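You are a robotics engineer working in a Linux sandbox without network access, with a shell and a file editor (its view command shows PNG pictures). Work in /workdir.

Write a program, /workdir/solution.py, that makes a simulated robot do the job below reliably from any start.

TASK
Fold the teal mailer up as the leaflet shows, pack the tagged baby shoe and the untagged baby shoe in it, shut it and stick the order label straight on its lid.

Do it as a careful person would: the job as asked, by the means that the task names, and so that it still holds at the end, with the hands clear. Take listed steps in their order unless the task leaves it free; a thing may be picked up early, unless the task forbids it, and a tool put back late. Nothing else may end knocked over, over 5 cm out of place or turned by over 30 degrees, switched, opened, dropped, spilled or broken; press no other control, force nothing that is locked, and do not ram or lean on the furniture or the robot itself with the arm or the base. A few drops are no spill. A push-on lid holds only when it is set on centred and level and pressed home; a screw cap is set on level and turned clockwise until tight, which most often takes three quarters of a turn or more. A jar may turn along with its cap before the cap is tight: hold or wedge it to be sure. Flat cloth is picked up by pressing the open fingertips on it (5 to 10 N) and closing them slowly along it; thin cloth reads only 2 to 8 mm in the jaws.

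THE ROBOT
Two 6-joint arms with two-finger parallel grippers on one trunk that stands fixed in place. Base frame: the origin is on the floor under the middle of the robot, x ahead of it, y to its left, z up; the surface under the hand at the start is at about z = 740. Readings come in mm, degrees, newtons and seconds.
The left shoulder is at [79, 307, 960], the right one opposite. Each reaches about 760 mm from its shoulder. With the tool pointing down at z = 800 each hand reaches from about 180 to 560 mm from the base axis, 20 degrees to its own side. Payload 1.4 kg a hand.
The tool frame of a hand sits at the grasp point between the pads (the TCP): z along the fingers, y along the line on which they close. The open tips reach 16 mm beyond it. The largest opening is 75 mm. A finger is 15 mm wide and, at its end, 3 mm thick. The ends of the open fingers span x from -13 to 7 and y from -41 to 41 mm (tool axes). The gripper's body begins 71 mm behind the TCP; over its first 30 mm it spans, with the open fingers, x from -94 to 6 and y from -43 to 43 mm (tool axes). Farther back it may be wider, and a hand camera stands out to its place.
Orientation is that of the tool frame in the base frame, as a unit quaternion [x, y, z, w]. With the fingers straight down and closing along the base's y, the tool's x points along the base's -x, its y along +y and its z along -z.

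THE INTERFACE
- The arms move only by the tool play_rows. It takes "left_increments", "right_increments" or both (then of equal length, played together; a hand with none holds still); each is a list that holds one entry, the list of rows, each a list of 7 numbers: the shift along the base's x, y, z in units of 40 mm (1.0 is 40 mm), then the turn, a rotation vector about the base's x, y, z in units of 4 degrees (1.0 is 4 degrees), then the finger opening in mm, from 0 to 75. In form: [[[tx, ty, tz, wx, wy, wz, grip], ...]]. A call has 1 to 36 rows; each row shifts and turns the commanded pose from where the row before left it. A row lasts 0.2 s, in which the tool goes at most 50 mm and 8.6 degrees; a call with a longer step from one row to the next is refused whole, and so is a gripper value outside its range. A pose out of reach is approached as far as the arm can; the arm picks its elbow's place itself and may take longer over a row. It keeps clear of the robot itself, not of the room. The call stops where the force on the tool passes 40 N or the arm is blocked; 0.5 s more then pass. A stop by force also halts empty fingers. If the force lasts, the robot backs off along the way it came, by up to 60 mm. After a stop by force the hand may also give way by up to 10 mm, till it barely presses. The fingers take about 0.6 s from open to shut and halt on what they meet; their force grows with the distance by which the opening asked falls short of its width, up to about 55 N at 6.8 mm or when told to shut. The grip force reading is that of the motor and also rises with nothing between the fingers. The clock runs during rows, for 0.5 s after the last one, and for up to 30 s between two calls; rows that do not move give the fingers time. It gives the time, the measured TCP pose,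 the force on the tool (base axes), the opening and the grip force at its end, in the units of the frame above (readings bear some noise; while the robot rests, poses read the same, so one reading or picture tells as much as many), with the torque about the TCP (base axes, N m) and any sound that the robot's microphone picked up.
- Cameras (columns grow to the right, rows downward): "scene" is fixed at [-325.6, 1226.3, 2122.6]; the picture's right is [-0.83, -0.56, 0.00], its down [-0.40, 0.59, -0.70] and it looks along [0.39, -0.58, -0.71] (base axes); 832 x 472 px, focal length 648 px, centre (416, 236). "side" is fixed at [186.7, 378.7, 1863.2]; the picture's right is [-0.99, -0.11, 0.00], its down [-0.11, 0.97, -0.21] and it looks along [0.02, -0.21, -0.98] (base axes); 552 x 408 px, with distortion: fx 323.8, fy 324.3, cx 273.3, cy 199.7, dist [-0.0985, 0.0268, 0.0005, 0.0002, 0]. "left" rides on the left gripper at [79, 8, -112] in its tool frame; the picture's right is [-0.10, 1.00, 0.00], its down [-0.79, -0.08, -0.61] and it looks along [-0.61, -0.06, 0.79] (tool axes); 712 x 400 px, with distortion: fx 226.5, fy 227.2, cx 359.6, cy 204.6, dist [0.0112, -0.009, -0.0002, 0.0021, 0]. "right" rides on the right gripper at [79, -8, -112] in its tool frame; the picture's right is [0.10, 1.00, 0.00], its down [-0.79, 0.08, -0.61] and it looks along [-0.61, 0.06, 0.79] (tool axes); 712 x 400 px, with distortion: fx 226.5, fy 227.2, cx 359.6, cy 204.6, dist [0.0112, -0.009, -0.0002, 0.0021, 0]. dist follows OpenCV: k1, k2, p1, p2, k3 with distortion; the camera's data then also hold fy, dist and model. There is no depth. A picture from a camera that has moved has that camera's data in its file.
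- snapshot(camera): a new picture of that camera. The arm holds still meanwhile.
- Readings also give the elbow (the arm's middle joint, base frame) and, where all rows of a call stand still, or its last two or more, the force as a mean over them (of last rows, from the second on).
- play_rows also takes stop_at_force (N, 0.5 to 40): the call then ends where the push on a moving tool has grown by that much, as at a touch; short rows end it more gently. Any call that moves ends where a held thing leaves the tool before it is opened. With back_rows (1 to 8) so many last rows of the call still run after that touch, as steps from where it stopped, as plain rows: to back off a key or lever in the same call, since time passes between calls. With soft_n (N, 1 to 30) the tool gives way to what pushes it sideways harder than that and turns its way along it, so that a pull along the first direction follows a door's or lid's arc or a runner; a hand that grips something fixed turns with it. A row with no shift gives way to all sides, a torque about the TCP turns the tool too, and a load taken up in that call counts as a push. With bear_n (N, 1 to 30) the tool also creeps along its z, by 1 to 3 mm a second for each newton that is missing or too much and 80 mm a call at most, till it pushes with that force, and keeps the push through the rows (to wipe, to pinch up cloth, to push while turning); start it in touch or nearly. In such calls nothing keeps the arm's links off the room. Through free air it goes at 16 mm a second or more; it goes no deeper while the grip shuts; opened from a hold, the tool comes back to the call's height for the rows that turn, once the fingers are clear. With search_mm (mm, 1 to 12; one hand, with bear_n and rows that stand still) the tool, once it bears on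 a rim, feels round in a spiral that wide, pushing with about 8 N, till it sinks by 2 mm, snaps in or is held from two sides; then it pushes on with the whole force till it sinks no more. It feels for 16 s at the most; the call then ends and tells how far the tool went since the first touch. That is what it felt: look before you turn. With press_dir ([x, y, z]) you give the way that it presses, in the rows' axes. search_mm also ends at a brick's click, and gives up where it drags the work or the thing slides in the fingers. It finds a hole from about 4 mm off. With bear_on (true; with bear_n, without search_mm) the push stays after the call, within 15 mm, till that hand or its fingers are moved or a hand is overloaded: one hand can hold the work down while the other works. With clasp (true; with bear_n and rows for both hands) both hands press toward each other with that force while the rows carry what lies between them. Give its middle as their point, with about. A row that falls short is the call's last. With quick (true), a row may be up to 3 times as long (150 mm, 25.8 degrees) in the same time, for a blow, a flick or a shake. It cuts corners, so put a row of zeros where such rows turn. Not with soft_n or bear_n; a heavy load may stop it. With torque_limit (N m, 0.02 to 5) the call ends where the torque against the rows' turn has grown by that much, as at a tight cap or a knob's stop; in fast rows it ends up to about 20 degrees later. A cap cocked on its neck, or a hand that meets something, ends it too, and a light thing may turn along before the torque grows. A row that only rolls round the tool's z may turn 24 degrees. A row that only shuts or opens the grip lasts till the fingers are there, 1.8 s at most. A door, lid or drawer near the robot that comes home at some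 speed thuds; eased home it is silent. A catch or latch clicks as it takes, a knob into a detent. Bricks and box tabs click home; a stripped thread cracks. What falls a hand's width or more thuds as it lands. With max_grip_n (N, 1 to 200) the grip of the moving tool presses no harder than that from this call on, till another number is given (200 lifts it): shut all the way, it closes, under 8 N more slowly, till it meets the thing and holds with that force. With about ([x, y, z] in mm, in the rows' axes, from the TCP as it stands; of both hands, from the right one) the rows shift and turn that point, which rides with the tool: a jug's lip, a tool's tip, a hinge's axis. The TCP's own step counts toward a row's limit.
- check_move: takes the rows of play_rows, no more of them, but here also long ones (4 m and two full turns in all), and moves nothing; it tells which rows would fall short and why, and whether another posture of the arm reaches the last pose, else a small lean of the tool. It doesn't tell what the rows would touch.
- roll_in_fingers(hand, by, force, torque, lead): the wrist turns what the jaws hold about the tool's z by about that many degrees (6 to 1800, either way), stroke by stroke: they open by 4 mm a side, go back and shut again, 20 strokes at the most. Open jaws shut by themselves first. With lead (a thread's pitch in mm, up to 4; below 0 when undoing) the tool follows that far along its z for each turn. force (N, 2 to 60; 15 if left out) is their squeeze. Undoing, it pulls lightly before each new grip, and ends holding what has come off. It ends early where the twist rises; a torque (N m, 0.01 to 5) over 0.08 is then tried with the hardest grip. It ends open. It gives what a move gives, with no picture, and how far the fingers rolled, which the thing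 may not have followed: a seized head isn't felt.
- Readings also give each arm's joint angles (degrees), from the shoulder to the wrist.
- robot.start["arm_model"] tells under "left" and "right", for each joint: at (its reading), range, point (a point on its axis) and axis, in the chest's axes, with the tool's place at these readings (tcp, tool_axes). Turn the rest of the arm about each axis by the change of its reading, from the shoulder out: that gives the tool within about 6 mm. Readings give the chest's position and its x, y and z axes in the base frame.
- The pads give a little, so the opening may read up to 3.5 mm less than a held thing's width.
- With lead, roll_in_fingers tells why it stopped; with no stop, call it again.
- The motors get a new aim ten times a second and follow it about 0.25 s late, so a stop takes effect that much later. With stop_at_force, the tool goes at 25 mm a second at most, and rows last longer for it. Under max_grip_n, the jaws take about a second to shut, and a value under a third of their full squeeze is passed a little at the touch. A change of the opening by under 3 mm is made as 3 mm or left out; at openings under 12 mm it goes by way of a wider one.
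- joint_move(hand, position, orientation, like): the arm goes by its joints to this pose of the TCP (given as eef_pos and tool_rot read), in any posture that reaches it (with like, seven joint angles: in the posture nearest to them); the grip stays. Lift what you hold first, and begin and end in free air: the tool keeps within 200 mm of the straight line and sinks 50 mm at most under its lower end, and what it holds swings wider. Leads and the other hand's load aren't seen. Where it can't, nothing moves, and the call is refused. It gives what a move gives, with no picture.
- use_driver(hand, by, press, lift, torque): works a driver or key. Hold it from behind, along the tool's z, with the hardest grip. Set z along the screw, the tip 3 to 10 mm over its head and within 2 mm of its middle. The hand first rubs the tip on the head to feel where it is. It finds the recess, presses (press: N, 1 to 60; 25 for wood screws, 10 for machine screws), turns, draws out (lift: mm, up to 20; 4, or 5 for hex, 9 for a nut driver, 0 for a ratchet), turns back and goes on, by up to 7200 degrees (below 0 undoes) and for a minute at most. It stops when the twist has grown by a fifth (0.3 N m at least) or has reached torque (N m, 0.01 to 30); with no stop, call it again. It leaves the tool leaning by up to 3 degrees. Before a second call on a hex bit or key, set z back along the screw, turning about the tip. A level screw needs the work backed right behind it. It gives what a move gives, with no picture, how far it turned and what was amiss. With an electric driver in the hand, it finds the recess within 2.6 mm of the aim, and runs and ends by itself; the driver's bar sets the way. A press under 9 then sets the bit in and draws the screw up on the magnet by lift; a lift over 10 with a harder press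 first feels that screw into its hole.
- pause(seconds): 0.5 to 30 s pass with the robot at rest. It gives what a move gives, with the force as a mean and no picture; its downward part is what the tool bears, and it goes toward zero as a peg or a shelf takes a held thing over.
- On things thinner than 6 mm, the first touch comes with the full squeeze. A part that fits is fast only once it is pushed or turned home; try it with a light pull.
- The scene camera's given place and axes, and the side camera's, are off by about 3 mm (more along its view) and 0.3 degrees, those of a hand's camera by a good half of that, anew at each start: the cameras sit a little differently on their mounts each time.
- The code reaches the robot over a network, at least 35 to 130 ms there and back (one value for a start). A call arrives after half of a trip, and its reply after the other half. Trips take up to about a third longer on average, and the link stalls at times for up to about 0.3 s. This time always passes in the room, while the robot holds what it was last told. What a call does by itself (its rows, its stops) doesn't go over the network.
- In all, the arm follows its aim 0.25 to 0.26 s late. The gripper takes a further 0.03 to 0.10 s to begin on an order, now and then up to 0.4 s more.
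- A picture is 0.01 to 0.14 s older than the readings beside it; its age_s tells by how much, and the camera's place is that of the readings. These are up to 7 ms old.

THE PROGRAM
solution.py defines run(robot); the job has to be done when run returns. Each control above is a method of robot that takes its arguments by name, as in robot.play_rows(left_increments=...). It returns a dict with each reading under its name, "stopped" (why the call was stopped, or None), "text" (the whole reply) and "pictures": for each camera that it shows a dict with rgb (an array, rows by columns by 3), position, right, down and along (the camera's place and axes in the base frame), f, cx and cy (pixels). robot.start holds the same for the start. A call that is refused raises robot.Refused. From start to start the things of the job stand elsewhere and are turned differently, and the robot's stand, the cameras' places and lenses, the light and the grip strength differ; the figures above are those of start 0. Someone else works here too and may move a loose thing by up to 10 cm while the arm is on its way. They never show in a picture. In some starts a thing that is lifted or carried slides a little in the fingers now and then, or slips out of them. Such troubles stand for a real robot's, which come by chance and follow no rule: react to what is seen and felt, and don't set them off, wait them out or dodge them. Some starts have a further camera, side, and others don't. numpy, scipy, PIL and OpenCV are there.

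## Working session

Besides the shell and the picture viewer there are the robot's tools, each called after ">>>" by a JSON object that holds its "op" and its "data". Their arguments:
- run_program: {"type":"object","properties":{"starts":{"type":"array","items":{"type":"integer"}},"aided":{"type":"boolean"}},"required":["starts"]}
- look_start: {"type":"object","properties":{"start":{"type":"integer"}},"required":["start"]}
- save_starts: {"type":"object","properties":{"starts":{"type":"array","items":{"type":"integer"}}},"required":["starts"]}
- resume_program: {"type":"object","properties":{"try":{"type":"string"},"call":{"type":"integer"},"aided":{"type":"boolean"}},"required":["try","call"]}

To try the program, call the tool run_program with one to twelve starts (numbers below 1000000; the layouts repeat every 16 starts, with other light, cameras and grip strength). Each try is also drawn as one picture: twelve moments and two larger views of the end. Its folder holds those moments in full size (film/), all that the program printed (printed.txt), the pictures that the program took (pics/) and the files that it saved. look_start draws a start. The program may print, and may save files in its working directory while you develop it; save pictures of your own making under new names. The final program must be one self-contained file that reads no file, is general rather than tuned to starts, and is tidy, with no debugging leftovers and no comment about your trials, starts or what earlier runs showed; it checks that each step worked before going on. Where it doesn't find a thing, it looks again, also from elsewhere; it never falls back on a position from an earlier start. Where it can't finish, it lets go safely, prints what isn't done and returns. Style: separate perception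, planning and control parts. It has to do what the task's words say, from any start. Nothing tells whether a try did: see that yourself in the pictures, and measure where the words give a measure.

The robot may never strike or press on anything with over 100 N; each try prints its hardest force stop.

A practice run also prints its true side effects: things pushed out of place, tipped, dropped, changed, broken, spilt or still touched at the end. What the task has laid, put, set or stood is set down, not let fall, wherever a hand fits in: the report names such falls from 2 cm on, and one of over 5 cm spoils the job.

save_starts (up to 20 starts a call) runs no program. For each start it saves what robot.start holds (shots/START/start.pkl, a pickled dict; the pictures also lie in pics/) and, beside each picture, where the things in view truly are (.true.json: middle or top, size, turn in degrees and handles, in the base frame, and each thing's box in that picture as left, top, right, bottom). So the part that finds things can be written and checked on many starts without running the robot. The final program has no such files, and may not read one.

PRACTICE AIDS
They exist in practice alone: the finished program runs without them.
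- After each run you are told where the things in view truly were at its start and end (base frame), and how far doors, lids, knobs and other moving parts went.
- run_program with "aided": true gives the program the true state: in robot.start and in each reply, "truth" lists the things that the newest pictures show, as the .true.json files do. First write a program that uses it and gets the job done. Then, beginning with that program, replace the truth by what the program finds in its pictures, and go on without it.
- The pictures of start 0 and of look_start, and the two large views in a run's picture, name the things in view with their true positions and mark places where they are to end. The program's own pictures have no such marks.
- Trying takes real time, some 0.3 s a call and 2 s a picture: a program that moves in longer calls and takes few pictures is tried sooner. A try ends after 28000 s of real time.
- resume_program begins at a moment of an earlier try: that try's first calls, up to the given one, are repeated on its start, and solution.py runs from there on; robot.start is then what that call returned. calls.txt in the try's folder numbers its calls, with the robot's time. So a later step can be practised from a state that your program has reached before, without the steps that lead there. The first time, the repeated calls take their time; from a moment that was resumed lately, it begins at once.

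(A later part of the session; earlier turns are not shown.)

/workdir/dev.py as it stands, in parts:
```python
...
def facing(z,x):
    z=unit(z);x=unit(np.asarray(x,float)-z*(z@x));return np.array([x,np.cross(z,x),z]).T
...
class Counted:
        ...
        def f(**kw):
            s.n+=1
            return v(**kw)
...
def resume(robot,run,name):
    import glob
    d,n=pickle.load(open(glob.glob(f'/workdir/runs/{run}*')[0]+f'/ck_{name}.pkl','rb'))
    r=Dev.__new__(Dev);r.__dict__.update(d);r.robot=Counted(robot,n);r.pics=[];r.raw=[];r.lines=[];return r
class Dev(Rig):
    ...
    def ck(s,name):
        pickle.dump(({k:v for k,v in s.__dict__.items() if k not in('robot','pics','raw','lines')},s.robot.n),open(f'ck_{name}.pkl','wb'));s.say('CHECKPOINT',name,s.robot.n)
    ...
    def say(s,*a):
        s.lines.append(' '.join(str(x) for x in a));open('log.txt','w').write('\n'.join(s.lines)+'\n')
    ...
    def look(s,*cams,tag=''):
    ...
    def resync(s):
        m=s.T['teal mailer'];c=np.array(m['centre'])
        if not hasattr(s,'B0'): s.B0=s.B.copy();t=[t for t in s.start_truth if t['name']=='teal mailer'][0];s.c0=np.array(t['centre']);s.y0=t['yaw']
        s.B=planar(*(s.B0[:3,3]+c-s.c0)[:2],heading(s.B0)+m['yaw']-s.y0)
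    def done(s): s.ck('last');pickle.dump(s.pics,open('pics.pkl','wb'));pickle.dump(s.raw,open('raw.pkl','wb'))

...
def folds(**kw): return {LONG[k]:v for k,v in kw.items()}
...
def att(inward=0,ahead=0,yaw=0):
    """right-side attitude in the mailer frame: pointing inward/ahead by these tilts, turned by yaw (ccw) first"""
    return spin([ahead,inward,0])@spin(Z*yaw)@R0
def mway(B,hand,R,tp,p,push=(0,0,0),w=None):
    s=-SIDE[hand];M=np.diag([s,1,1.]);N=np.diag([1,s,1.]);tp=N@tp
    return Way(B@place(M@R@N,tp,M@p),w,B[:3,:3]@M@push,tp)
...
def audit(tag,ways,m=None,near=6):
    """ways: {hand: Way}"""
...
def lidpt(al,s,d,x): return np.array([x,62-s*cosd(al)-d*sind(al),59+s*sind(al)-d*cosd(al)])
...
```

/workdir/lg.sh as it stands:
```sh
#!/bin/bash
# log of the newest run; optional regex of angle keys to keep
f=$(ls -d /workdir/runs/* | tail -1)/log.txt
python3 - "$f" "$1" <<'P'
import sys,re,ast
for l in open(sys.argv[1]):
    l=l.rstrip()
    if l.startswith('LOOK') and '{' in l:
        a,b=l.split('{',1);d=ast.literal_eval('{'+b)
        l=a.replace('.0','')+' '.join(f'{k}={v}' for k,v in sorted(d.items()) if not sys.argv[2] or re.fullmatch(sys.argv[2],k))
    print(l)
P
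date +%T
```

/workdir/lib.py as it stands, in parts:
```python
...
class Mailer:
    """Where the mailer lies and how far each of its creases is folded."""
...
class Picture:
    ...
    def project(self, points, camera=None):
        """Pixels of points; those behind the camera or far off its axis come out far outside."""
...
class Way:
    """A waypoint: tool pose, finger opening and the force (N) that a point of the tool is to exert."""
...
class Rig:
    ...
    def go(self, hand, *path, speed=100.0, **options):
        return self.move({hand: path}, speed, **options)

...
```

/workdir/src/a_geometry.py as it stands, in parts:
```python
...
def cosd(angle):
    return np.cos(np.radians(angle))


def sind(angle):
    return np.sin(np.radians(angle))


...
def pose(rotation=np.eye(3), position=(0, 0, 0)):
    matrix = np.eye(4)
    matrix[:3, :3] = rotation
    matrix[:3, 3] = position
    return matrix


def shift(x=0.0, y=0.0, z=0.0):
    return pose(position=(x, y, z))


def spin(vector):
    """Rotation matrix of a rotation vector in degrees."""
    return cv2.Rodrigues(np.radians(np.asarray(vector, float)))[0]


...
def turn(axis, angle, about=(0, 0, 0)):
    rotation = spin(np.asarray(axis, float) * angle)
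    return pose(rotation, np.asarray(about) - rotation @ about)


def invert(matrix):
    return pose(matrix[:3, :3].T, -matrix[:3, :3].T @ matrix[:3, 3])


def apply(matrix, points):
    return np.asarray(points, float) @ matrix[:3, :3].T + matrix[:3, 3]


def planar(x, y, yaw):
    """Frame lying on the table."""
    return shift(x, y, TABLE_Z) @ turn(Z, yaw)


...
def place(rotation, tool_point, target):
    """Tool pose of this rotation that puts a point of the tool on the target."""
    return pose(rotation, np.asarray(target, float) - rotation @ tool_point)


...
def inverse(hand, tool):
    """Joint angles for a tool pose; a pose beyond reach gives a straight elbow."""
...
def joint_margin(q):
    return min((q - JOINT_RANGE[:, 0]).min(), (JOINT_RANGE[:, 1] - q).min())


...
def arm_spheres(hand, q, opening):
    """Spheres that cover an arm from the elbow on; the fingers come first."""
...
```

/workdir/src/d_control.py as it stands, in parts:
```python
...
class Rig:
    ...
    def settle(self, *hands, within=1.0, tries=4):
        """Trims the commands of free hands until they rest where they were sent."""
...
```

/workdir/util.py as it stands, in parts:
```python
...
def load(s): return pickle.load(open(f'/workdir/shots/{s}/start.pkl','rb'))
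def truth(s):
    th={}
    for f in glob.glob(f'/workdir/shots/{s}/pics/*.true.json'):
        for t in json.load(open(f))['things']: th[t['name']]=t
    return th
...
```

View /workdir/tmp/o.png

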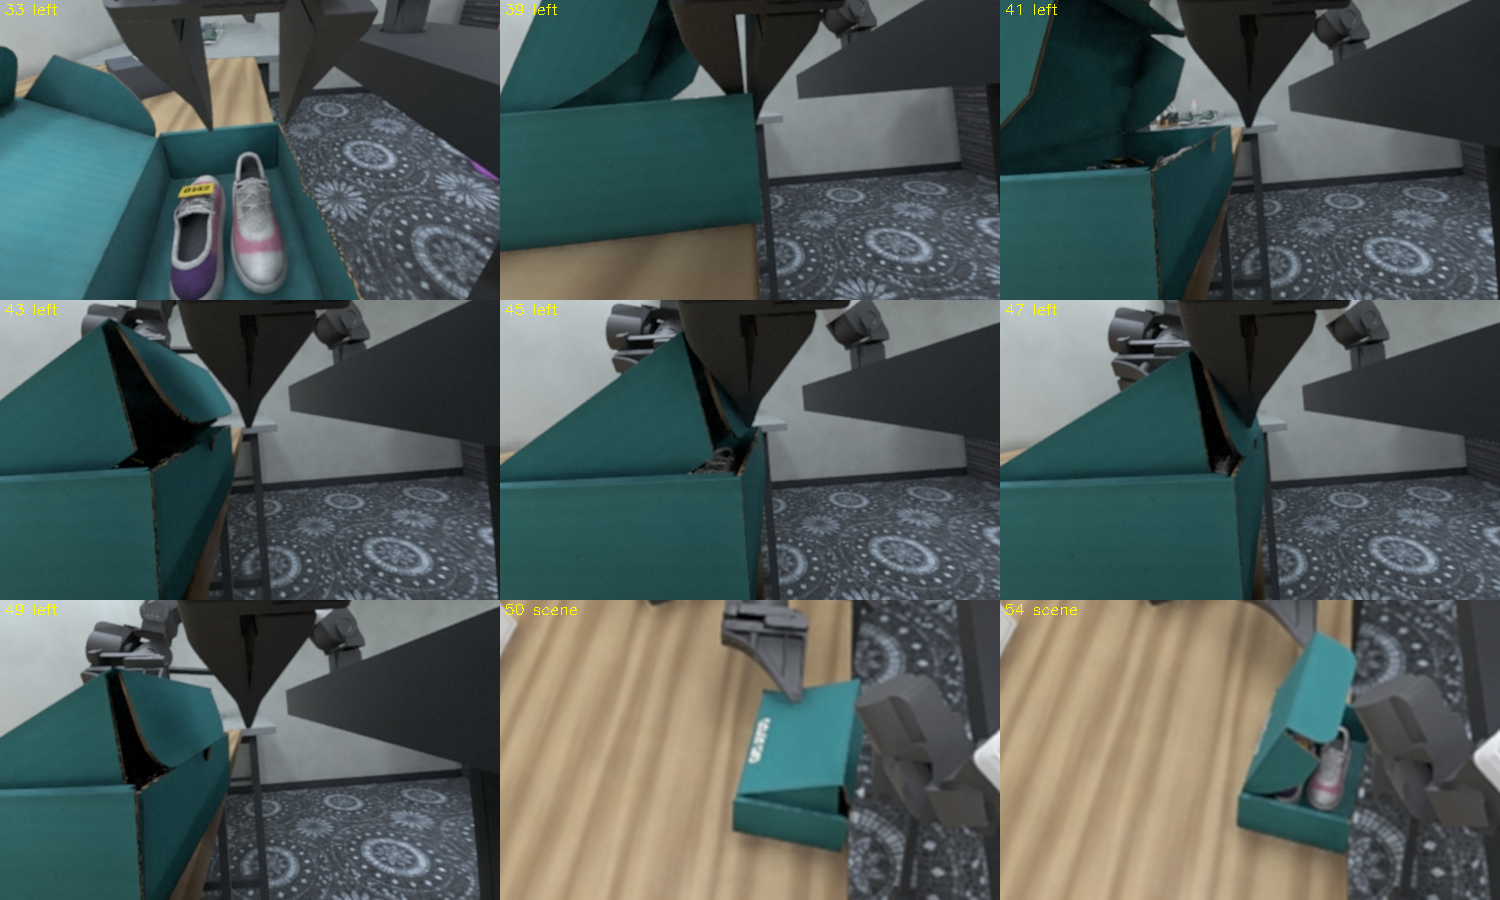

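```bash
cd /workdir && python3 - <<'E'
import sys;sys.path.insert(0,'/workdir')
from dev import *
P=pickle.load(open('runs/067_start3/pics.pkl','rb'));ims=[]
for k in(13,14,15):
    p=P[k][2];u,v=p.project(np.array([560,-415,800.]));d=np.linalg.norm(p.pose[:3,3]-[560,-415,800]);w=int(226/d*230)
    im=cv2.getRectSubPix(p.rgb,(w,w),(float(u),float(v)))[::-1,::-1,::-1];ims.append(cv2.resize(im,(500,500),interpolation=cv2.INTER_CUBIC))
    print(p.pose[:3,3],[{a:b for a,b in t.items() if a!='box'} for t in P[k][3] if 'label' in t['name']])
cv2.imwrite('tmp/o.png',np.hstack(ims))
E
```

```text
[ 368.9 -557.5 1050.6] [{'name': 'order label', 'centre': [542.0, -427.0, 815.0], 'size': [60.0, 85.0, 0.0], 'yaw': -55.0, 'tilt': 0, 'foot_top_z': [814.0, 816.0]}, {'name': 'label feeder', 'centre': [575.0, -404.0, 777.0], 'size': [120.0, 118.0, 75.0], 'yaw': -55.0, 'tilt': 0, 'foot_top_z': [740.0, 815.0]}]
[ 355.  -567.3  882.8] [{'name': 'order label', 'centre': [542.0, -427.0, 815.0], 'size': [60.0, 85.0, 0.0], 'yaw': -55.0, 'tilt': 0, 'foot_top_z': [814.0, 816.0]}, {'name': 'label feeder', 'centre': [575.0, -404.0, 777.0], 'size': [120.0, 118.0, 75.0], 'yaw': -55.0, 'tilt': 0, 'foot_top_z': [740.0, 815.0]}]
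[ 320.4 -310.7  866. ] [{'name': 'order label', 'centre': [542.0, -427.0, 815.0], 'size': [60.0, 85.0, 0.0], 'yaw': -55.0, 'tilt': 0, 'foot_top_z': [814.0, 816.0]}, {'name': 'label feeder', 'centre': [575.0, -404.0, 777.0], 'size': [120.0, 118.0, 75.0], 'yaw': -55.0, 'tilt': 0, 'foot_top_z': [740.0, 815.0]}]
```

View /workdir/tmp/o.png

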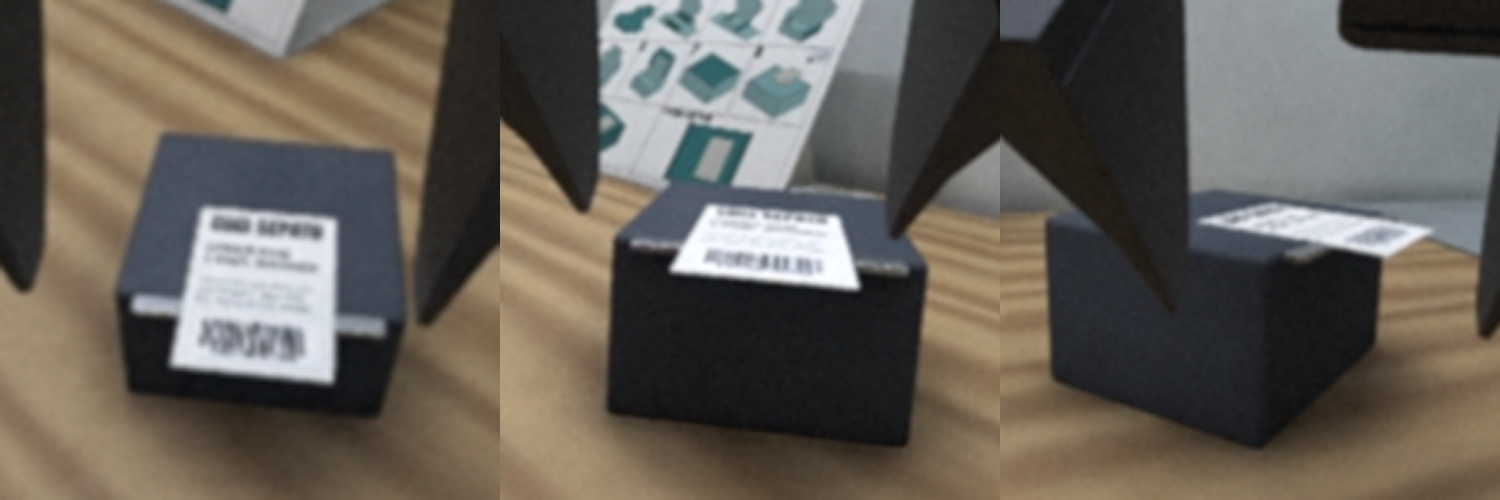

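```bash
cd /workdir && cat > tmp/lab.py <<'E'
import sys;sys.path.insert(0,'/workdir')
from dev import *
from util import truth
tp=np.array([0,0,16.])
def G(phi,dl,cam):
    # label frame: y away from the robot along its length, x to the right
    z=spin(Z*phi)@np.array([0,cosd(dl),-sind(dl)]);x=spin(Z*phi)@X*cam
    return facing(z,x)
opts=[(0,15,1),(0,30,1),(0,45,1),(0,30,-1),(0,45,-1),(45,10,1),(90,0,1),(90,0,-1)]
print(opts)
def row(F,tag):
    out=''
    for phi,dl,cam in opts:
        p=[0,-30,0] if phi==0 else [18,-34,0]
        q=inverse('right',F@place(G(phi,dl,cam),tp,p));S=arm_spheres('right',q,20);out+=f'| {joint_margin(q):4.0f} {(S[:-7,0]-S[:-7,3]).min():4.0f} '
    print(tag,out)
for n in range(16):
    t=truth(n)['order label'];F=shift(*t['centre'])@turn(Z,t['yaw']);row(F,f"{n:2d} {t['centre'][0]:.0f} {t['centre'][1]:.0f} {t['yaw']:5.0f}")
for x,y in((330,0),(370,-20),(430,-20),(370,100)): row(shift(x,y-19,806)@turn(Z,-90),f'box {x} {y:4d}     ')
E
python3 tmp/lab.py
```

```text
[(0, 15, 1), (0, 30, 1), (0, 45, 1), (0, 30, -1), (0, 45, -1), (45, 10, 1), (90, 0, 1), (90, 0, -1)]
 0 259 -203   -98 |   15   20 |   15   39 |   15   69 |  -56   26 |  -38   56 | -125  -20 |   26  111 |    7   92 
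 1 544 -260   -63 |   -0  300 |   13  317 |    9  344 |   44  345 |   54  365 |  -39  389 |  -64  396 |  -66  338 
 2 468 -314   -97 |  -19  227 |   15  246 |   25  277 |   12  236 |   22  266 |  -10  224 |  -28  322 |  -62  298 
 3 542 -427   -55 |   -9  308 |  -23  324 |  -28  349 |   32  344 |   47  362 |  -50  370 |  -66  344 |  -67  313 
 4 294 -413   -64 |  -14   49 |  -43   66 |  -61   93 |   29   95 |   35  115 |   -8  135 |  -42  226 |  -56  230 
 5 556 -224   -81 |    1  304 |   32  323 |   33  353 |   32  337 |   33  367 |    7  346 |  -63  419 |  -65  336 
 6 549 -369  -115 |   11  338 |   42  351 |   51  371 |   18  320 |   15  348 |   -9  286 |  -37  357 |  -63  313 
 7 469 -362   -78 |  -21  217 |   13  236 |   11  265 |   26  254 |   35  284 |  -23  267 |  -63  348 |  -64  289 
 8 488 -315   -90 |  -18  241 |   17  260 |   27  290 |   18  260 |   28  290 |   -3  257 |  -41  356 |  -63  303 
 9 281 -271   -53 |  -27   50 |  -52   65 |  -25   90 |   10   83 |   11  101 |   13  153 |  -19  239 |  -29  255 
10 451 -165  -117 |   18  240 |   32  252 |   47  272 |  -24  224 |  -26  251 |  -34  187 |  -43  254 |  -21  247 
11 397 -433   -67 |  -18  149 |  -28  167 |  -28  195 |   31  199 |   46  220 |  -15  228 |  -63  290 |  -64  257 
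12 503 -207   -91 |   -1  256 |   29  275 |   39  306 |   21  274 |   20  304 |  -14  270 |  -31  369 |  -63  336 
13 423 -174   -67 |  -35  175 |    7  193 |   17  221 |    9  225 |   19  246 |  -20  254 |  -31  347 |  -62  337 
14 445 -402   -97 |  -31  204 |    9  223 |   19  254 |   14  213 |   24  243 |  -34  201 |  -39  299 |  -63  254 
15 431 -416   -56 |  -33  196 |  -39  211 |  -37  237 |   29  232 |   45  251 |  -29  296 |  -64  316 |  -65  294 
box 330    0      |   17   83 |   31  102 |   46  132 |  -27  102 |  -28  132 |  -44   99 |  -51  198 |  -27  184 
box 370  -20      |   22  123 |   34  142 |   49  172 |  -14  142 |  -17  172 |  -43  139 |  -41  238 |  -19  224 
box 430  -20      |   28  183 |   40  202 |   52  232 |   -3  202 |   -8  232 |  -28  199 |  -25  298 |   -6  284 
box 370  100      |   18  123 |   32  142 |   46  172 |  -26  142 |  -30  172 |  -10  139 |  -26  238 |   -9  224 
```

```bash
cd /workdir && cat > tmp/lab.py <<'E'
import sys;sys.path.insert(0,'/workdir')
from dev import *
from util import truth
tp=np.array([0,0,16.])
def G(psi,dl,cam):
    n=np.array([0,sind(dl),cosd(dl)]);R=facing([0,cosd(dl),-sind(dl)],X*cam)
    return spin(n*psi)@R
def mg(F,psi,dl,cam):
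    q=inverse('right',F@place(G(psi,dl,cam),tp,[0,-30,0]));S=arm_spheres('right',q,20);return joint_margin(q),(S[:-7,0]-S[:-7,3]).min()
for n in range(16):
    t=truth(n)['order label'];F=shift(*t['centre'])@turn(Z,t['yaw']);out=f"{n:2d} {t['centre'][0]:.0f} {t['centre'][1]:.0f} {t['yaw']:5.0f}"
    for dls in((25,),(35,),(45,)):
        best=max(((min(mg(F,psi,dl,cam)[0],25)-abs(psi)/10,psi,dl,cam) for psi in range(-40,41,10) for dl in dls for cam in(1,-1) if all(mg(shift(x,-39,806)@turn(Z,-90),psi,30,cam)[0]>8 for x in(350,430))))
        m=mg(F,*best[1:]);out+=f' | dl {best[2]} psi {best[1]:3d} cam {best[3]:2d} mg {m[0]:3.0f} xmin {m[1]:3.0f}'
    print(out)
for cam in(1,-1):
  for dl in(20,30,45): print(cam,dl,[round(mg(shift(370,-39,806)@turn(Z,-90),psi,dl,cam)[0]) for psi in range(-50,51,10)])
E
python3 tmp/lab.py
```

```text
 0 259 -203   -98 | dl 25 psi -10 cam  1 mg  25 xmin  45 | dl 35 psi -10 cam  1 mg  26 xmin  61 | dl 45 psi -10 cam  1 mg  25 xmin  81
 1 544 -260   -63 | dl 25 psi -10 cam  1 mg  18 xmin 304 | dl 35 psi -30 cam  1 mg  22 xmin 319 | dl 45 psi -30 cam  1 mg  21 xmin 333
 2 468 -314   -97 | dl 25 psi -20 cam  1 mg  26 xmin 265 | dl 35 psi -20 cam  1 mg  30 xmin 279 | dl 45 psi   0 cam  1 mg  25 xmin 277
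 3 542 -427   -55 | dl 25 psi -30 cam  1 mg   6 xmin 301 | dl 35 psi -30 cam  1 mg  -1 xmin 312 | dl 45 psi -30 cam  1 mg  -7 xmin 325
 4 294 -413   -64 | dl 25 psi  30 cam  1 mg  -9 xmin 107 | dl 35 psi  30 cam  1 mg -23 xmin 121 | dl 45 psi -20 cam  1 mg -31 xmin  83
 5 556 -224   -81 | dl 25 psi -10 cam  1 mg  27 xmin 320 | dl 35 psi   0 cam  1 mg  32 xmin 332 | dl 45 psi   0 cam  1 mg  33 xmin 353
 6 549 -369  -115 | dl 25 psi   0 cam  1 mg  33 xmin 346 | dl 35 psi   0 cam  1 mg  45 xmin 357 | dl 45 psi   0 cam  1 mg  51 xmin 371
 7 469 -362   -78 | dl 25 psi   0 cam  1 mg   8 xmin 228 | dl 35 psi -30 cam  1 mg  19 xmin 264 | dl 45 psi -30 cam  1 mg  24 xmin 280
 8 488 -315   -90 | dl 25 psi -30 cam  1 mg  29 xmin 284 | dl 35 psi -20 cam  1 mg  29 xmin 290 | dl 45 psi   0 cam  1 mg  27 xmin 290
 9 281 -271   -53 | dl 25 psi  30 cam  1 mg -15 xmin 123 | dl 35 psi  30 cam  1 mg -33 xmin 131 | dl 45 psi -10 cam  1 mg -12 xmin  76
10 451 -165  -117 | dl 25 psi   0 cam  1 mg  27 xmin 247 | dl 35 psi   0 cam  1 mg  37 xmin 258 | dl 45 psi   0 cam  1 mg  47 xmin 272
11 397 -433   -67 | dl 25 psi -10 cam  1 mg  -9 xmin 156 | dl 35 psi -30 cam  1 mg  -1 xmin 176 | dl 45 psi -30 cam  1 mg  -1 xmin 191
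12 503 -207   -91 | dl 25 psi -10 cam  1 mg  33 xmin 278 | dl 35 psi   0 cam  1 mg  32 xmin 284 | dl 45 psi   0 cam  1 mg  39 xmin 306
13 423 -174   -67 | dl 25 psi -30 cam  1 mg  21 xmin 191 | dl 35 psi -30 cam  1 mg  25 xmin 202 | dl 45 psi -20 cam  1 mg  24 xmin 214
14 445 -402   -97 | dl 25 psi -30 cam  1 mg  16 xmin 242 | dl 35 psi -30 cam  1 mg  24 xmin 256 | dl 45 psi -20 cam  1 mg  25 xmin 274
15 431 -416   -56 | dl 25 psi -20 cam  1 mg  -5 xmin 190 | dl 35 psi -30 cam  1 mg  -4 xmin 201 | dl 45 psi -30 cam  1 mg  -9 xmin 214
1 20 [-41, -11, 18, 17, 19, 26, 28, 9, -7, -20, -30]
1 30 [-35, -1, 26, 26, 29, 34, 33, 24, 16, 1, -11]
1 45 [-30, 4, 26, 40, 43, 49, 39, 30, 22, 17, 14]
-1 20 [-16, -18, -36, -57, -26, -6, 0, -16, -25, -28, -26]
-1 30 [-23, -35, -52, -51, -30, -14, -3, 5, -4, -10, -12]
-1 45 [-43, -54, -57, -42, -29, -17, -8, -1, 4, 7, 9]
```

```bash
cd /workdir && cat > tmp/aud.py <<'E'
import sys;sys.path.insert(0,'/workdir')
from dev import *
tp=np.array([0,0,16.])
W=lambda h,R,tp,p,w=0:mway(B,h,R,np.array(tp,float),np.array(p,float),np.zeros(3),w)
def G(psi,dl,cam):
    n=np.array([0,sind(dl),cosd(dl)]);R=facing([0,cosd(dl),-sind(dl)],X*cam)
    return spin(n*psi)@R
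def m(h,T):
    q=inverse(h,T);S=arm_spheres(h,q,20);return f'{joint_margin(q):3.0f}/{(S[:-7,0]-S[:-7,3]).min():3.0f}'
for bx,by in((370,-20),(430,-20),(390,-60)):
 for yaw in(-90,-70,-60,-50):
  B=planar(bx,by,yaw);out=f'{bx} {by} {yaw}'
  for h,g in(('right','left'),('left','right')):
    out+=f' || peg {h[0]} '+' '.join(m(h,W(h,att(55,np.interp(al,[60,150],[0,20])),tp,lidpt(al,80,-5,62)).tool) for al in(160,90,0))+' hold '+m(g,W(g,att(55,0,90),tp,[48,-62,46]).tool)
  out+=' || label '+' '.join(m('right',B@place(G(psi,dl,-1),tp,[19,-30,70])) for psi,dl in((0,20),(0,35),(20,20),(20,35)))
  print(out)
E
python3 tmp/aud.py
```

```text
370 -20 -90 || peg r  39/361  36/312  35/240 hold  33/261 || peg l  43/361  38/312  37/240 hold  31/261 || label  -6/128 -16/151 -15/152   2/172
370 -20 -70 || peg r  32/415  24/373  34/307 hold  23/215 || peg l  48/305  46/255  30/186 hold  23/296 || label -10/162  13/183 -16/170  15/188
370 -20 -60 || peg r  -8/437 -10/399  16/343 hold  23/186 || peg l  37/279  35/230  22/166 hold   5/316 || label -13/172  15/186  -6/181  21/197
370 -20 -50 || peg r  -8/418 -18/389  -6/378 hold  25/161 || peg l  26/254  26/209  17/151 hold -10/338 || label  -8/178  18/191   8/196  28/211
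430 -20 -90 || peg r  39/421  35/372  34/300 hold  40/321 || peg l  42/421  37/372  36/300 hold  37/321 || label   4/188  -5/211  -4/212   8/232
430 -20 -70 || peg r  -8/458  -8/416  21/367 hold  35/275 || peg l  55/365  49/315  45/246 hold  19/356 || label   1/222  19/243   0/230  26/248
430 -20 -60 || peg r  -8/438 -11/402 -13/399 hold  33/246 || peg l  52/339  49/290  36/226 hold   1/376 || label   1/232  27/246   9/241  35/257
430 -20 -50 || peg r  -8/420 -19/393 -21/394 hold  34/221 || peg l  40/314  39/269  30/211 hold -12/398 || label   6/238  31/251  22/256  43/271
390 -60 -90 || peg r  36/381  34/332  33/260 hold  42/281 || peg l  45/381  40/332  39/260 hold  35/281 || label   3/148  -6/171 -22/172   9/192
390 -60 -70 || peg r  26/435  10/393  25/327 hold  33/235 || peg l  56/325  53/275  38/206 hold  11/316 || label -16/182  12/203 -13/190  16/208
390 -60 -60 || peg r  -8/439 -15/402   5/363 hold  33/206 || peg l  44/299  42/250  31/186 hold  -5/336 || label -14/192  14/206   0/201  23/217
390 -60 -50 || peg r  -8/421 -23/395 -24/398 hold  36/181 || peg l  34/274  34/229  27/171 hold -17/358 || label  -5/198  19/211  17/216  32/231
```

```bash
cd /workdir && cat >> dev.py <<'E'
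Dev.W=property(lambda s:s.B)
def _shut(r,h,g,al0=154,yaw=-72):
    tp=np.array([0,0,16.])
    def FW(z,w,f=0,x=48,y=-62,fy=None): return r.w(g,att(55,0,90),tp,[x,y,z],[0,f/4 if fy is None else fy,-f],w=w)
    r.trav(g,FW(78,30),top=130);r.settle(g,within=2);r.go(g,FW(46,30),speed=60);r.go(g,FW(46,0),FW(46,0),FW(46,0));r.say('w',r[g].width)
    r.B=planar(r.B[0,3]+15,r.B[1,3],yaw);r.go(g,FW(46,0),FW(46,0,4),speed=40);r.look('scene');r.resync()
    s=80
    def P(al,d=0,x=62,lean=None,k=1):
        M=k*3*(8+.82*max(0,(90-al+65-8)/1.82));n=np.array([0,-sind(al),-cosd(al)]);f=n if lean is None else np.array([0,-sind(lean),-cosd(lean)])
        off=np.interp(al,[0,60,90,154],[1,5,6,16])
        return r.w(h,att(55,np.interp(al,[60,150],[0,20])),tp,lidpt(al,s,-off-d,x),M/s/(f@n)*f,w=0)
    r.P=None
    r.trav(h,P(al0,14,135,k=0),top=170);r.go(h,P(al0,14,k=0),speed=100)
    r.go(h,*[P(a) for a in(al0,140,125,110)],P(95,lean=80),P(80,lean=50),P(70,lean=32),P(58,lean=18),speed=70);r.look(g,'scene');r.ck('lid60')
    r.go(g,FW(46,0),FW(46,16),FW(46,16),FW(72,16,x=62),speed=100);r.look('scene');r.go(h,P(48,lean=10),speed=50);r.go(g,FW(76,0,x=60,y=-100),FW(70,0,x=25,y=-92),speed=100)
    r.go(h,P(38,lean=5),P(32,lean=0),speed=50);r.look(g,'scene');r.resync()
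    r.go(g,FW(70,0,x=25,y=-48,fy=1.2),speed=30);r.say(r.now(g,tp));r.look(g,'scene')
    r.go(h,P(24,lean=0,k=1.3),P(16,lean=0,k=1.8),speed=30);r.say(r.now(h,tp));r.look(g,'scene')
    r.go(g,FW(74,0,x=30,y=-100),speed=80);r.look(g);r.go(h,P(6,lean=0,k=1.5),P(0,lean=0,k=1.5),P(0,lean=0,k=4),speed=30);r.say(r.now(h,tp));r.look(g,'scene');r.ck('pressed')
    r.go(h,P(0,lean=0,k=0),P(0,12,k=0),speed=30);r.say(r.now(h,tp));r.look(g,'scene');r.go(h,P(0,lean=0,k=2),speed=30);r.look('scene');r.resync()
Dev.shut=_shut
def LG(psi,dl,cam):
    n=np.array([0,sind(dl),cosd(dl)]);R=facing([0,cosd(dl),-sind(dl)],X*cam)
    return spin(n*psi)@R
def _label(r,psi=20,cam=-1):
    h,g='right','left';tp=np.array([0,0,16.]);Lb=shift(542,-427,815)@turn(Z,-55)
    def T(y,z,w=None,dl=35,F=None,x=0): return Way((Lb if F is None else F)@place(LG(psi,dl,cam),tp,[x,y,z]),w)
    def see(*c): r.look(*c);r.say({k:(v['centre'],v['yaw'],v['tilt'],v['size'],v['foot_top_z']) for k,v in r.T.items() if 'label' in k})
    r.trav(h,T(-65,5,24),top=170);r.settle(h,within=1);r.go(h,T(-28,0),speed=50);r.settle(h,within=1);see(h)
    r.go(h,T(-28,0,0),T(-28,0,0),T(-28,0,0),T(-28,0,0),max_grip_n=200);r.say('w',r[h].width);see(h,'scene');r.ck('pinched')
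    r.go(h,T(-23,22),speed=40);r.say(r[h].force);see(h);r.go(h,T(-5,50),T(5,85),speed=40);r.say(r[h].force,r[h].width);see(h,'scene')
    F=r.B@shift(19,0,61)
    r.trav(h,T(-28,70,F=F),top=170,speed=200);r.settle(h,within=1);see(h,g,'scene');r.ck('held')
    r.go(h,T(-22,40,F=F),speed=40);see(g);r.go(h,T(-24,25,F=F),speed=30);see(g);r.go(h,T(-27,9,F=F),speed=30);see(h,g);r.ck('laid')
    def P(x,y,z,f=0): return r.w(g,att(45),tp,[-19-x,y,61+z],[0,0,-f],w=0)
    r.go(g,P(-75,-18,2),P(-40,10,8),P(0,22,8),P(0,22,0,1),P(0,22,0,6),speed=50);see(h,g)
    r.go(h,T(-27,9,14,F=F),T(-27,9,14,F=F),T(-27,9,14,F=F));see(h,g);r.go(h,T(-45,8,F=F),speed=20);r.say(r[h].force);see(h,g);r.go(h,T(-75,15,F=F),T(-100,50,F=F),speed=40);see(h,g,'scene')
Dev.label=_label
E
cat > solution.py <<'E'
import sys
sys.path.insert(0,'/workdir')
from dev import *
def run(robot):
    r=resume(robot,'067','packed')
    try: exp(r)
    finally: r.done()
def exp(r):
    h,g='right','left';tp=[0,0,16];y=-20
    r.trav(g,r.w(g,att(40),tp,[230,40,170]),top=170)
    r.shut(g,h,154)
    r.label()
E
python3 dry.py
```

```text
dry: time 41 {}Traceback (most recent call last):
  File "/workdir/dry.py", line 46, in <module>
    try: runpy.run_path('/workdir/solution.py')['run'](F)
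         ~~~~~~~~~~~~~~~~~~~~~~~~~~~~~~~~~~~~~~~~~~~~~^^^
  File "/workdir/solution.py", line 6, in run
    try: exp(r)
         ~~~^^^
  File "/workdir/solution.py", line 12, in exp
    r.label()
    ~~~~~~~^^
  File "/workdir/dev.py", line 408, in _label
    r.go(h,T(-23,22),speed=40);r.say(r[h].force);see(h);r.go(h,T(-5,50),T(5,85),speed=40);r.say(r[h].force,r[h].width);see(h,'scene')
                                                        ~~~~^^^^^^^^^^^^^^^^^^^^^^^^^^^^^
  File "/workdir/lib.py", line 664, in go
    return self.move({hand: path}, speed, **options)
           ~~~~~~~~~^^^^^^^^^^^^^^^^^^^^^^^^^^^^^^^^
  File "/workdir/lib.py", line 658, in move
    raise Failed(f"the {hand} hand cannot reach where it is needed")
lib.Failed: the right hand cannot reach where it is needed
```

```bash
cd /workdir && sed -i 's/r.go(h,T(-5,50),T(5,85),speed=40)/r.go(h,T(-15,48),T(-15,75),speed=40)/; s/def _label(r,psi=20,cam=-1)/def _label(r,psi=12,cam=-1)/' dev.py && python3 dry.py
```

```text
dry: time 54 {'L12 mgr': -1, 'L12 xminr': 128}
```

```bash
cd /workdir && cat > tmp/aud.py <<'E'
import sys;sys.path.insert(0,'/workdir')
from dev import *
tp=np.array([0,0,16.]);Lb=shift(542,-427,815)@turn(Z,-55);F=planar(378,-22,-72)@shift(19,0,61)
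for psi in(0,10,20,30):
 for nm,fr,ps in(('feed',Lb,((-65,5),(-28,0),(-15,75),(-50,95))),('lid',F,((-28,110),(-28,70),(-27,9),(-75,15),(-100,50)))):
  for dl in(35,45):
    print(psi,nm,dl,[(inverse('right',fr@place(LG(psi,dl,-1),tp,[0,y,z])).round().astype(int).tolist(),round(joint_margin(inverse('right',fr@place(LG(psi,dl,-1),tp,[0,y,z]))))) [i] for y,z in ps for i in(1,)],inverse('right',fr@place(LG(psi,dl,-1),tp,[0,*ps[2]])).round())
E
python3 tmp/aud.py
```

```text
0 feed 35 [35, 37, 38, 36] [-35.  40.  88.  26.  40.  33.]
0 feed 45 [45, 47, 47, 43] [-32.  41.  80.  38.  49.  31.]
0 lid 35 [12, 12, 12, 7, 5] [ 44.  22. 158. -52. 111. 106.]
0 lid 45 [11, 11, 11, 6, 3] [ 42.  14. 151. -28. 107. 107.]
10 feed 35 [32, 33, 33, 29] [-35.  51.  67.  50.  35.  21.]
10 feed 45 [36, 40, 28, 22] [-33.  53.  58.  60.  45.  21.]
10 lid 35 [18, 17, 15, 5, 1] [ 36.  25. 160. -60.  95. 100.]
10 lid 45 [16, 16, 16, 11, 10] [ 35.  16. 153. -35.  92. 102.]
20 feed 35 [11, 16, 3, -5] [-35.  72.  28.  85.  33.   7.]
20 feed 45 [9, 10, -8, -13] [-33.  77.  14.  95.  42.  11.]
20 lid 35 [21, 17, 17, 6, 0] [ 29.  29. 158. -64.  79.  96.]
20 lid 45 [21, 21, 21, 11, 8] [ 28.  20. 153. -40.  77.  97.]
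30 feed 35 [-18, -13, -19, -26] [-34.  82.  14. 107.  33.  -8.]
30 feed 45 [-16, -12, -18, -24] [-33.  80.  14. 106.  41.   0.]
30 lid 35 [22, 20, 20, 9, 3] [ 22.  33. 155. -65.  63.  93.]
30 lid 45 [25, 25, 25, 14, 9] [ 22.  26. 150. -43.  63.  93.]
```

```bash
cd /workdir && sed -i 's/r.B=planar(r.B\[0,3\]+15,/r.B=planar(r.B[0,3]+55,/; s/def _label(r,psi=12,cam=-1)/def _label(r,psi=8,cam=-1)/; s/T(-75,15,F=F),T(-100,50,F=F)/T(-70,15,F=F),T(-70,60,F=F)/' dev.py && python3 dry.py
```

```text
dry: time 56 {}
```

>>> {"op": "resume_program", "data": {"try": "067_start3", "call": 345, "aided": true}}

```text
start 3: the program crashed; ended at 540 s after 20 calls; force stops 0; side effects: mailer lid is still touched; picture: runs/068_start3/film.png
truly, at the start (base frame, mm): teal mailer middle [431.0, -43.0, 741.0], turned -87.0 degrees; tagged baby shoe middle [430.0, 258.0, 761.0], turned 87.0 degrees; teal mailer inside top [435.0, -43.0, 742.0], turned -87.0 degrees; untagged baby shoe middle [610.0, 205.0, 761.0], turned -59.0 degrees; order label middle [542.0, -427.0, 815.0], turned -55.0 degrees; teal mailer right front ear middle [347.0, -159.0, 741.0], turned to -0.0 degrees (shut 90.0, open 0.0); teal mailer left front ear middle [335.0, 63.0, 741.0], turned to -0.0 degrees (shut 90.0, open 0.0); teal mailer right wall top middle [439.0, -189.0, 741.0], turned to 0.0 degrees (shut 90.0, open 0.0); teal mailer right outer wall middle [437.0, -158.0, 741.0], turned to 0.0 degrees (shut 90.0, open 0.0); teal mailer right inner wall middle [440.0, -220.0, 741.0], turned to 0.0 degrees (shut 90.0, open 0.0); teal mailer left wall top middle [423.0, 103.0, 741.0], turned to 0.0 degrees (shut 90.0, open 0.0); teal mailer left inner wall middle [421.0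, 134.0, 741.0], turned to 0.0 degrees (shut 90.0, open 0.0); teal mailer left outer wall middle [425.0, 72.0, 741.0], turned to 0.0 degrees (shut 90.0, open 0.0); teal mailer front wall middle [340.0, -48.0, 741.0], turned to 0.0 degrees (shut 90.0, open 0.0); teal mailer right back ear middle [526.0, -149.0, 741.0], turned to 0.0 degrees (shut 90.0, open 0.0); teal mailer left back ear middle [514.0, 73.0, 741.0], turned to 0.0 degrees (shut 90.0, open 0.0)
truly, at the end (base frame, mm): teal mailer middle [391.0, -36.0, 741.0], turned -47.0 degrees; tagged baby shoe middle [413.0, -29.0, 763.0], turned 134.0 degrees; teal mailer inside top [394.0, -33.0, 742.0], turned -47.0 degrees; untagged baby shoe middle [384.0, -63.0, 763.0], turned -47.0 degrees; order label middle [542.0, -427.0, 815.0], turned -55.0 degrees; teal mailer left lid wing middle [355.0, 35.0, 854.0], turned to 93.3 degrees (shut 90.0, open 0.0); teal mailer front wall middle [346.0, -78.0, 770.0], turned to 90.2 degrees (shut 90.0, open 0.0); teal mailer lid middle [423.0, -6.0, 857.0], turned to 14.8 degrees (shut 90.0, open 0.0); teal mailer left wall top middle [334.0, 25.0, 799.0], turned to 88.0 degrees (shut 90.0, open 0.0); teal mailer left back ear middle [358.0, 48.0, 768.0], turned to 89.6 degrees (shut 90.0, open 0.0); teal mailer left inner wall middle [335.0, 23.0, 771.0], turned to 92.0 degrees (shut 90.0, open 0.0); teal mailer left outer wall middle [332.0, 27.0, 770.0], turned to 89.6 degrees (shut 90.0, open 0.0); teal mailer right front ear middle [424.0, -120.0, 768.0], turned to 89.6 degrees (shut 90.0, open 0.0); teal mailer back wall middle [436.0, 6.0, 770.0], turned to 91.3 degrees (shut 90.0, open 0.0); teal mailer left front ear middle [309.0, 1.0, 768.0], turned to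 89.6 degrees (shut 90.0, open 0.0); teal mailer right wall top middle [449.0, -97.0, 799.0], turned to 87.8 degrees (shut 90.0, open 0.0)
truly, parts that move: teal mailer right front ear turns from 90 (shut) to 0 (open) degrees: -0 at the start, -0 to 90 on the way, 89.6 at the end; teal mailer left front ear turns from 90 (shut) to 0 (open) degrees: -0 at the start, -0 to 90 on the way, 89.6 at the end; teal mailer right wall top turns from 90 (shut) to 0 (open) degrees: 0 at the start, 0 to 103.2 on the way, 87.8 at the end; teal mailer right outer wall turns from 90 (shut) to 0 (open) degrees: 0 at the start, 0 to 90.4 on the way, 89.6 at the end; teal mailer right inner wall turns from 90 (shut) to 0 (open) degrees: 0 at the start, 0 to 104.3 on the way, 91.8 at the end; teal mailer left wall top turns from 90 (shut) to 0 (open) degrees: 0 at the start, 0 to 102.9 on the way, 88 at the end; teal mailer left inner wall turns from 90 (shut) to 0 (open) degrees: 0 at the start, 0 to 107.5 on the way, 92 at the end; teal mailer left outer wall turns from 90 (shut) to 0 (open) degrees: 0 at the start, 0 to 90.4 on the way, 89.6 at the end
Traceback (most recent call last):
  File "solution.py", line 6, in run
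    try: exp(r)
         ~~~^^^
  File "solution.py", line 11, in exp
    r.shut(g,h,154)
    ~~~~~~^^^^^^^^^
  File "/workdir/dev.py", line 394, in _shut
    r.go(g,FW(70,0,x=25,y=-48,fy=1.2),speed=30);r.say(r.now(g,tp));r.look(g,'scene')
    ~~~~^^^^^^^^^^^^^^^^^^^^^^^^^^^^^^^^^^^^^^^
  File "/workdir/lib.py", line 664, in go
    return self.move({hand: path}, speed, **options)
           ~~~~~~~~~^^^^^^^^^^^^^^^^^^^^^^^^^^^^^^^^
  File "/workdir/lib.py", line 658, in move
    raise Failed(f"the {hand} hand cannot reach where it is needed")
lib.Failed: the right hand cannot reach where it is needed
```

```bash
cd /workdir && ./lg.sh 'F|lid|T|[LR][w]' | cut -c1-260
```

```text
w 1.5
LOOK 0  [419, -17, 741] -71 tilt 0 F=90.1
LOOK 1  [418, -17, 741] -70 tilt 0 F=90.1 Lw=93.3 Rw=89.2 T=92.0 lid=23.9
CHECKPOINT lid60 358
LOOK 3  [411, -22, 741] -60 tilt 0 F=90.2 Lw=93.3 Rw=89.2 T=91.7 lid=16.2
LOOK 4  [391, -36, 741] -47 tilt 0 F=90.2 Lw=93.3 lid=14.8
CHECKPOINT last 365
17:52:23
```

```bash
cd /workdir
cat >> dev.py <<'E'
def _shut(r,h,g,al0=154,yaw=-72):
    tp=np.array([0,0,16.])
    def FW(z,w,f=0,x=40,y=-62,fy=None,t=60): return r.w(g,att(t,0,90),tp,[x,y,z],[0,f/4 if fy is None else fy,-f],w=w)
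    r.trav(g,FW(78,30),top=130);r.settle(g,within=2);r.go(g,FW(47,30),speed=60);r.go(g,FW(47,0),FW(47,0),FW(47,0));r.say('w',r[g].width)
    r.B=planar(r.B[0,3]+55,r.B[1,3],yaw);r.go(g,FW(47,0),FW(47,0,4),speed=40);r.look('scene');r.resync()
    def P(al,d=0,lean=None,k=1,out=0):
        M=k*3*(8+.82*max(0,(90-al+65-8)/1.82));n=np.array([0,-sind(al),-cosd(al)]);f=n if lean is None else np.array([0,-sind(lean),-cosd(lean)])
        if al>=90: R,c,s,x=att(68,np.interp(al,[110,150],[0,12])),[6,-20,-52],112,79
        else: R,c,s,x=att(np.interp(al,[50,88],[45,68])),[5,0,16],68,20
        return r.w(h,R,c,lidpt(al,s,-1.5-d,x+out),M/s/(f@n)*f,w=0)
    r.trav(h,P(al0,14,k=0,out=100),top=170);r.go(h,P(al0,14,k=0),speed=100);r.look('scene')
    r.go(h,*[P(a) for a in(al0,140,125,110)],P(92,lean=75),speed=70);r.look('scene');r.go(h,P(86,lean=60),P(78,lean=45),P(68,lean=32),speed=70);r.look(g,'scene');r.ck('lid60')
    r.go(g,FW(47,0),FW(47,14),FW(47,14),FW(70,14,x=62),FW(72,0,x=65,y=-100),speed=100);r.look('scene');r.go(h,P(58,lean=22),P(48,lean=12),P(40,lean=6),P(33,lean=0),speed=50)
    r.look(g,'scene');r.resync();r.go(g,FW(70,0,x=20,y=-92,t=55),speed=100)
    r.go(g,FW(70,0,x=20,y=-48,fy=1.2,t=55),speed=30);r.say(r.now(g,tp));r.look(g,'scene')
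    r.go(h,P(24,lean=0,k=1.3),P(16,lean=0,k=1.8),speed=30);r.say(r.now(h,tp));r.look(g,'scene')
    r.go(g,FW(74,0,x=30,y=-100,t=55),speed=80);r.look(g);r.go(h,P(6,lean=0,k=1.5),P(0,lean=0,k=1.5),P(0,lean=0,k=3),speed=30);r.say(r.now(h,tp));r.look(g,'scene');r.ck('pressed')
    r.go(h,P(0,lean=0,k=0),P(0,12,k=0),speed=30);r.say(r.now(h,tp));r.look(g,'scene');r.go(h,P(0,lean=0,k=2),speed=30);r.look('scene');r.resync()
Dev.shut=_shut
E
sed -i 's/r.go(g,P(-75,-18,2),P(-40,10,8),P(0,22,8)/r.go(g,P(-39,-6,3),P(-30,10,8),P(0,22,8)/' dev.py
python3 dry.py; cat > tmp/aud.py <<'E'
import sys;sys.path.insert(0,'/workdir')
from dev import *
tp=np.array([0,0,16.])
W=lambda h,R,tp,p,w=0:mway(B,h,R,np.array(tp,float),np.array(p,float),np.zeros(3),w)
B=planar(420,-20,-72)
for al in (154,125,92,86,68,50,31,0):
    st=dict(F=91,B=91,lid=90-al,T=91,Lw=93,Rw=93,Lfe=90,Lbe=90,Rfe=90,Rbe=90,Ro=90,Rt=90,Ri=90,Lo=90,Lt=90,Li=90);m=Mailer(B,folds(**st))
    if al>=90: R,c,s,x=att(68,np.interp(al,[110,150],[0,12])),[6,-20,-52],112,79
    else: R,c,s,x=att(np.interp(al,[50,88],[45,68])),[5,0,16],68,20
    w=W('left',R,c,lidpt(al,s,-1.5,x));print(apply(invert(B)@w.tool,tp))
    audit(f'{al}',{'left':w,'right':W('right',att(60,0,90),tp,[40,-62,47] if al>50 else [20,-92,72])},m,12)
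E
python3 tmp/aud.py | sed -E 's/q\[[^]]*\]//g'
```

```text
dry: time 56 {}
[ -9.6 178.  101.8]
154 | l  mg 41/41 tab 95 xmin 422 lid:-8#6 T:-9#6 Lw:-3#6 | r  mg 22/22 tab 17 xmin 343 F:-2#25 Rfe:5#27 Ro:5#27 Rt:3#27 Ri:3#27 | hh 193
[ -8.8 136.8 143.5]
125 | l  mg 37/37 tab 137 xmin 393 lid:-4#6 T:-4#6 Lw:-1#6 | r  mg 22/22 tab 17 xmin 343 F:-2#25 Rfe:5#27 Ro:5#27 Rt:3#27 Ri:3#27 | hh 174
[ -8.5  73.4 163.9]
92 | l  mg 37/37 tab 157 xmin 339 lid:2#6 T:2#6 Lw:3#6 | r  mg 22/22 tab 17 xmin 343 F:-2#25 Rfe:5#27 Ro:5#27 Rt:3#27 Ri:3#27 | hh 122
[-20.   63.8 126.9]
86 | l  mg 38/38 tab 122 xmin 327 lid:2#5 Lw:2#5 | r  mg 22/22 tab 17 xmin 343 F:-2#25 Rfe:5#27 Ro:5#27 Rt:3#27 Ri:3#27 | hh 128
[-20.   42.9 122.6]
68 | l  mg 46/46 tab 137 xmin 311 lid:2#0 Lw:11#5 | r  mg 22/22 tab 17 xmin 343 F:-2#25 T:4#46 Rfe:5#27 Ro:5#27 Rt:3#27 Ri:3#27 Rw:11#47 | hh 112
[-20.   24.4 112.1]
50 | l  mg 55/55 tab 145 xmin 299 lid:2#0 | r  mg 28/28 tab 42 xmin 308  | hh 110
[-20.    9.5  95.3]
31 | l  mg 56/56 tab 128 xmin 285 lid:2#0 | r  mg 28/28 tab 42 xmin 308  | hh 98
[-20.   -1.   60.5]
0 | l  mg 57/57 tab 94 xmin 275 lid:0#8 | r  mg 28/28 tab 42 xmin 308  | hh 90
```

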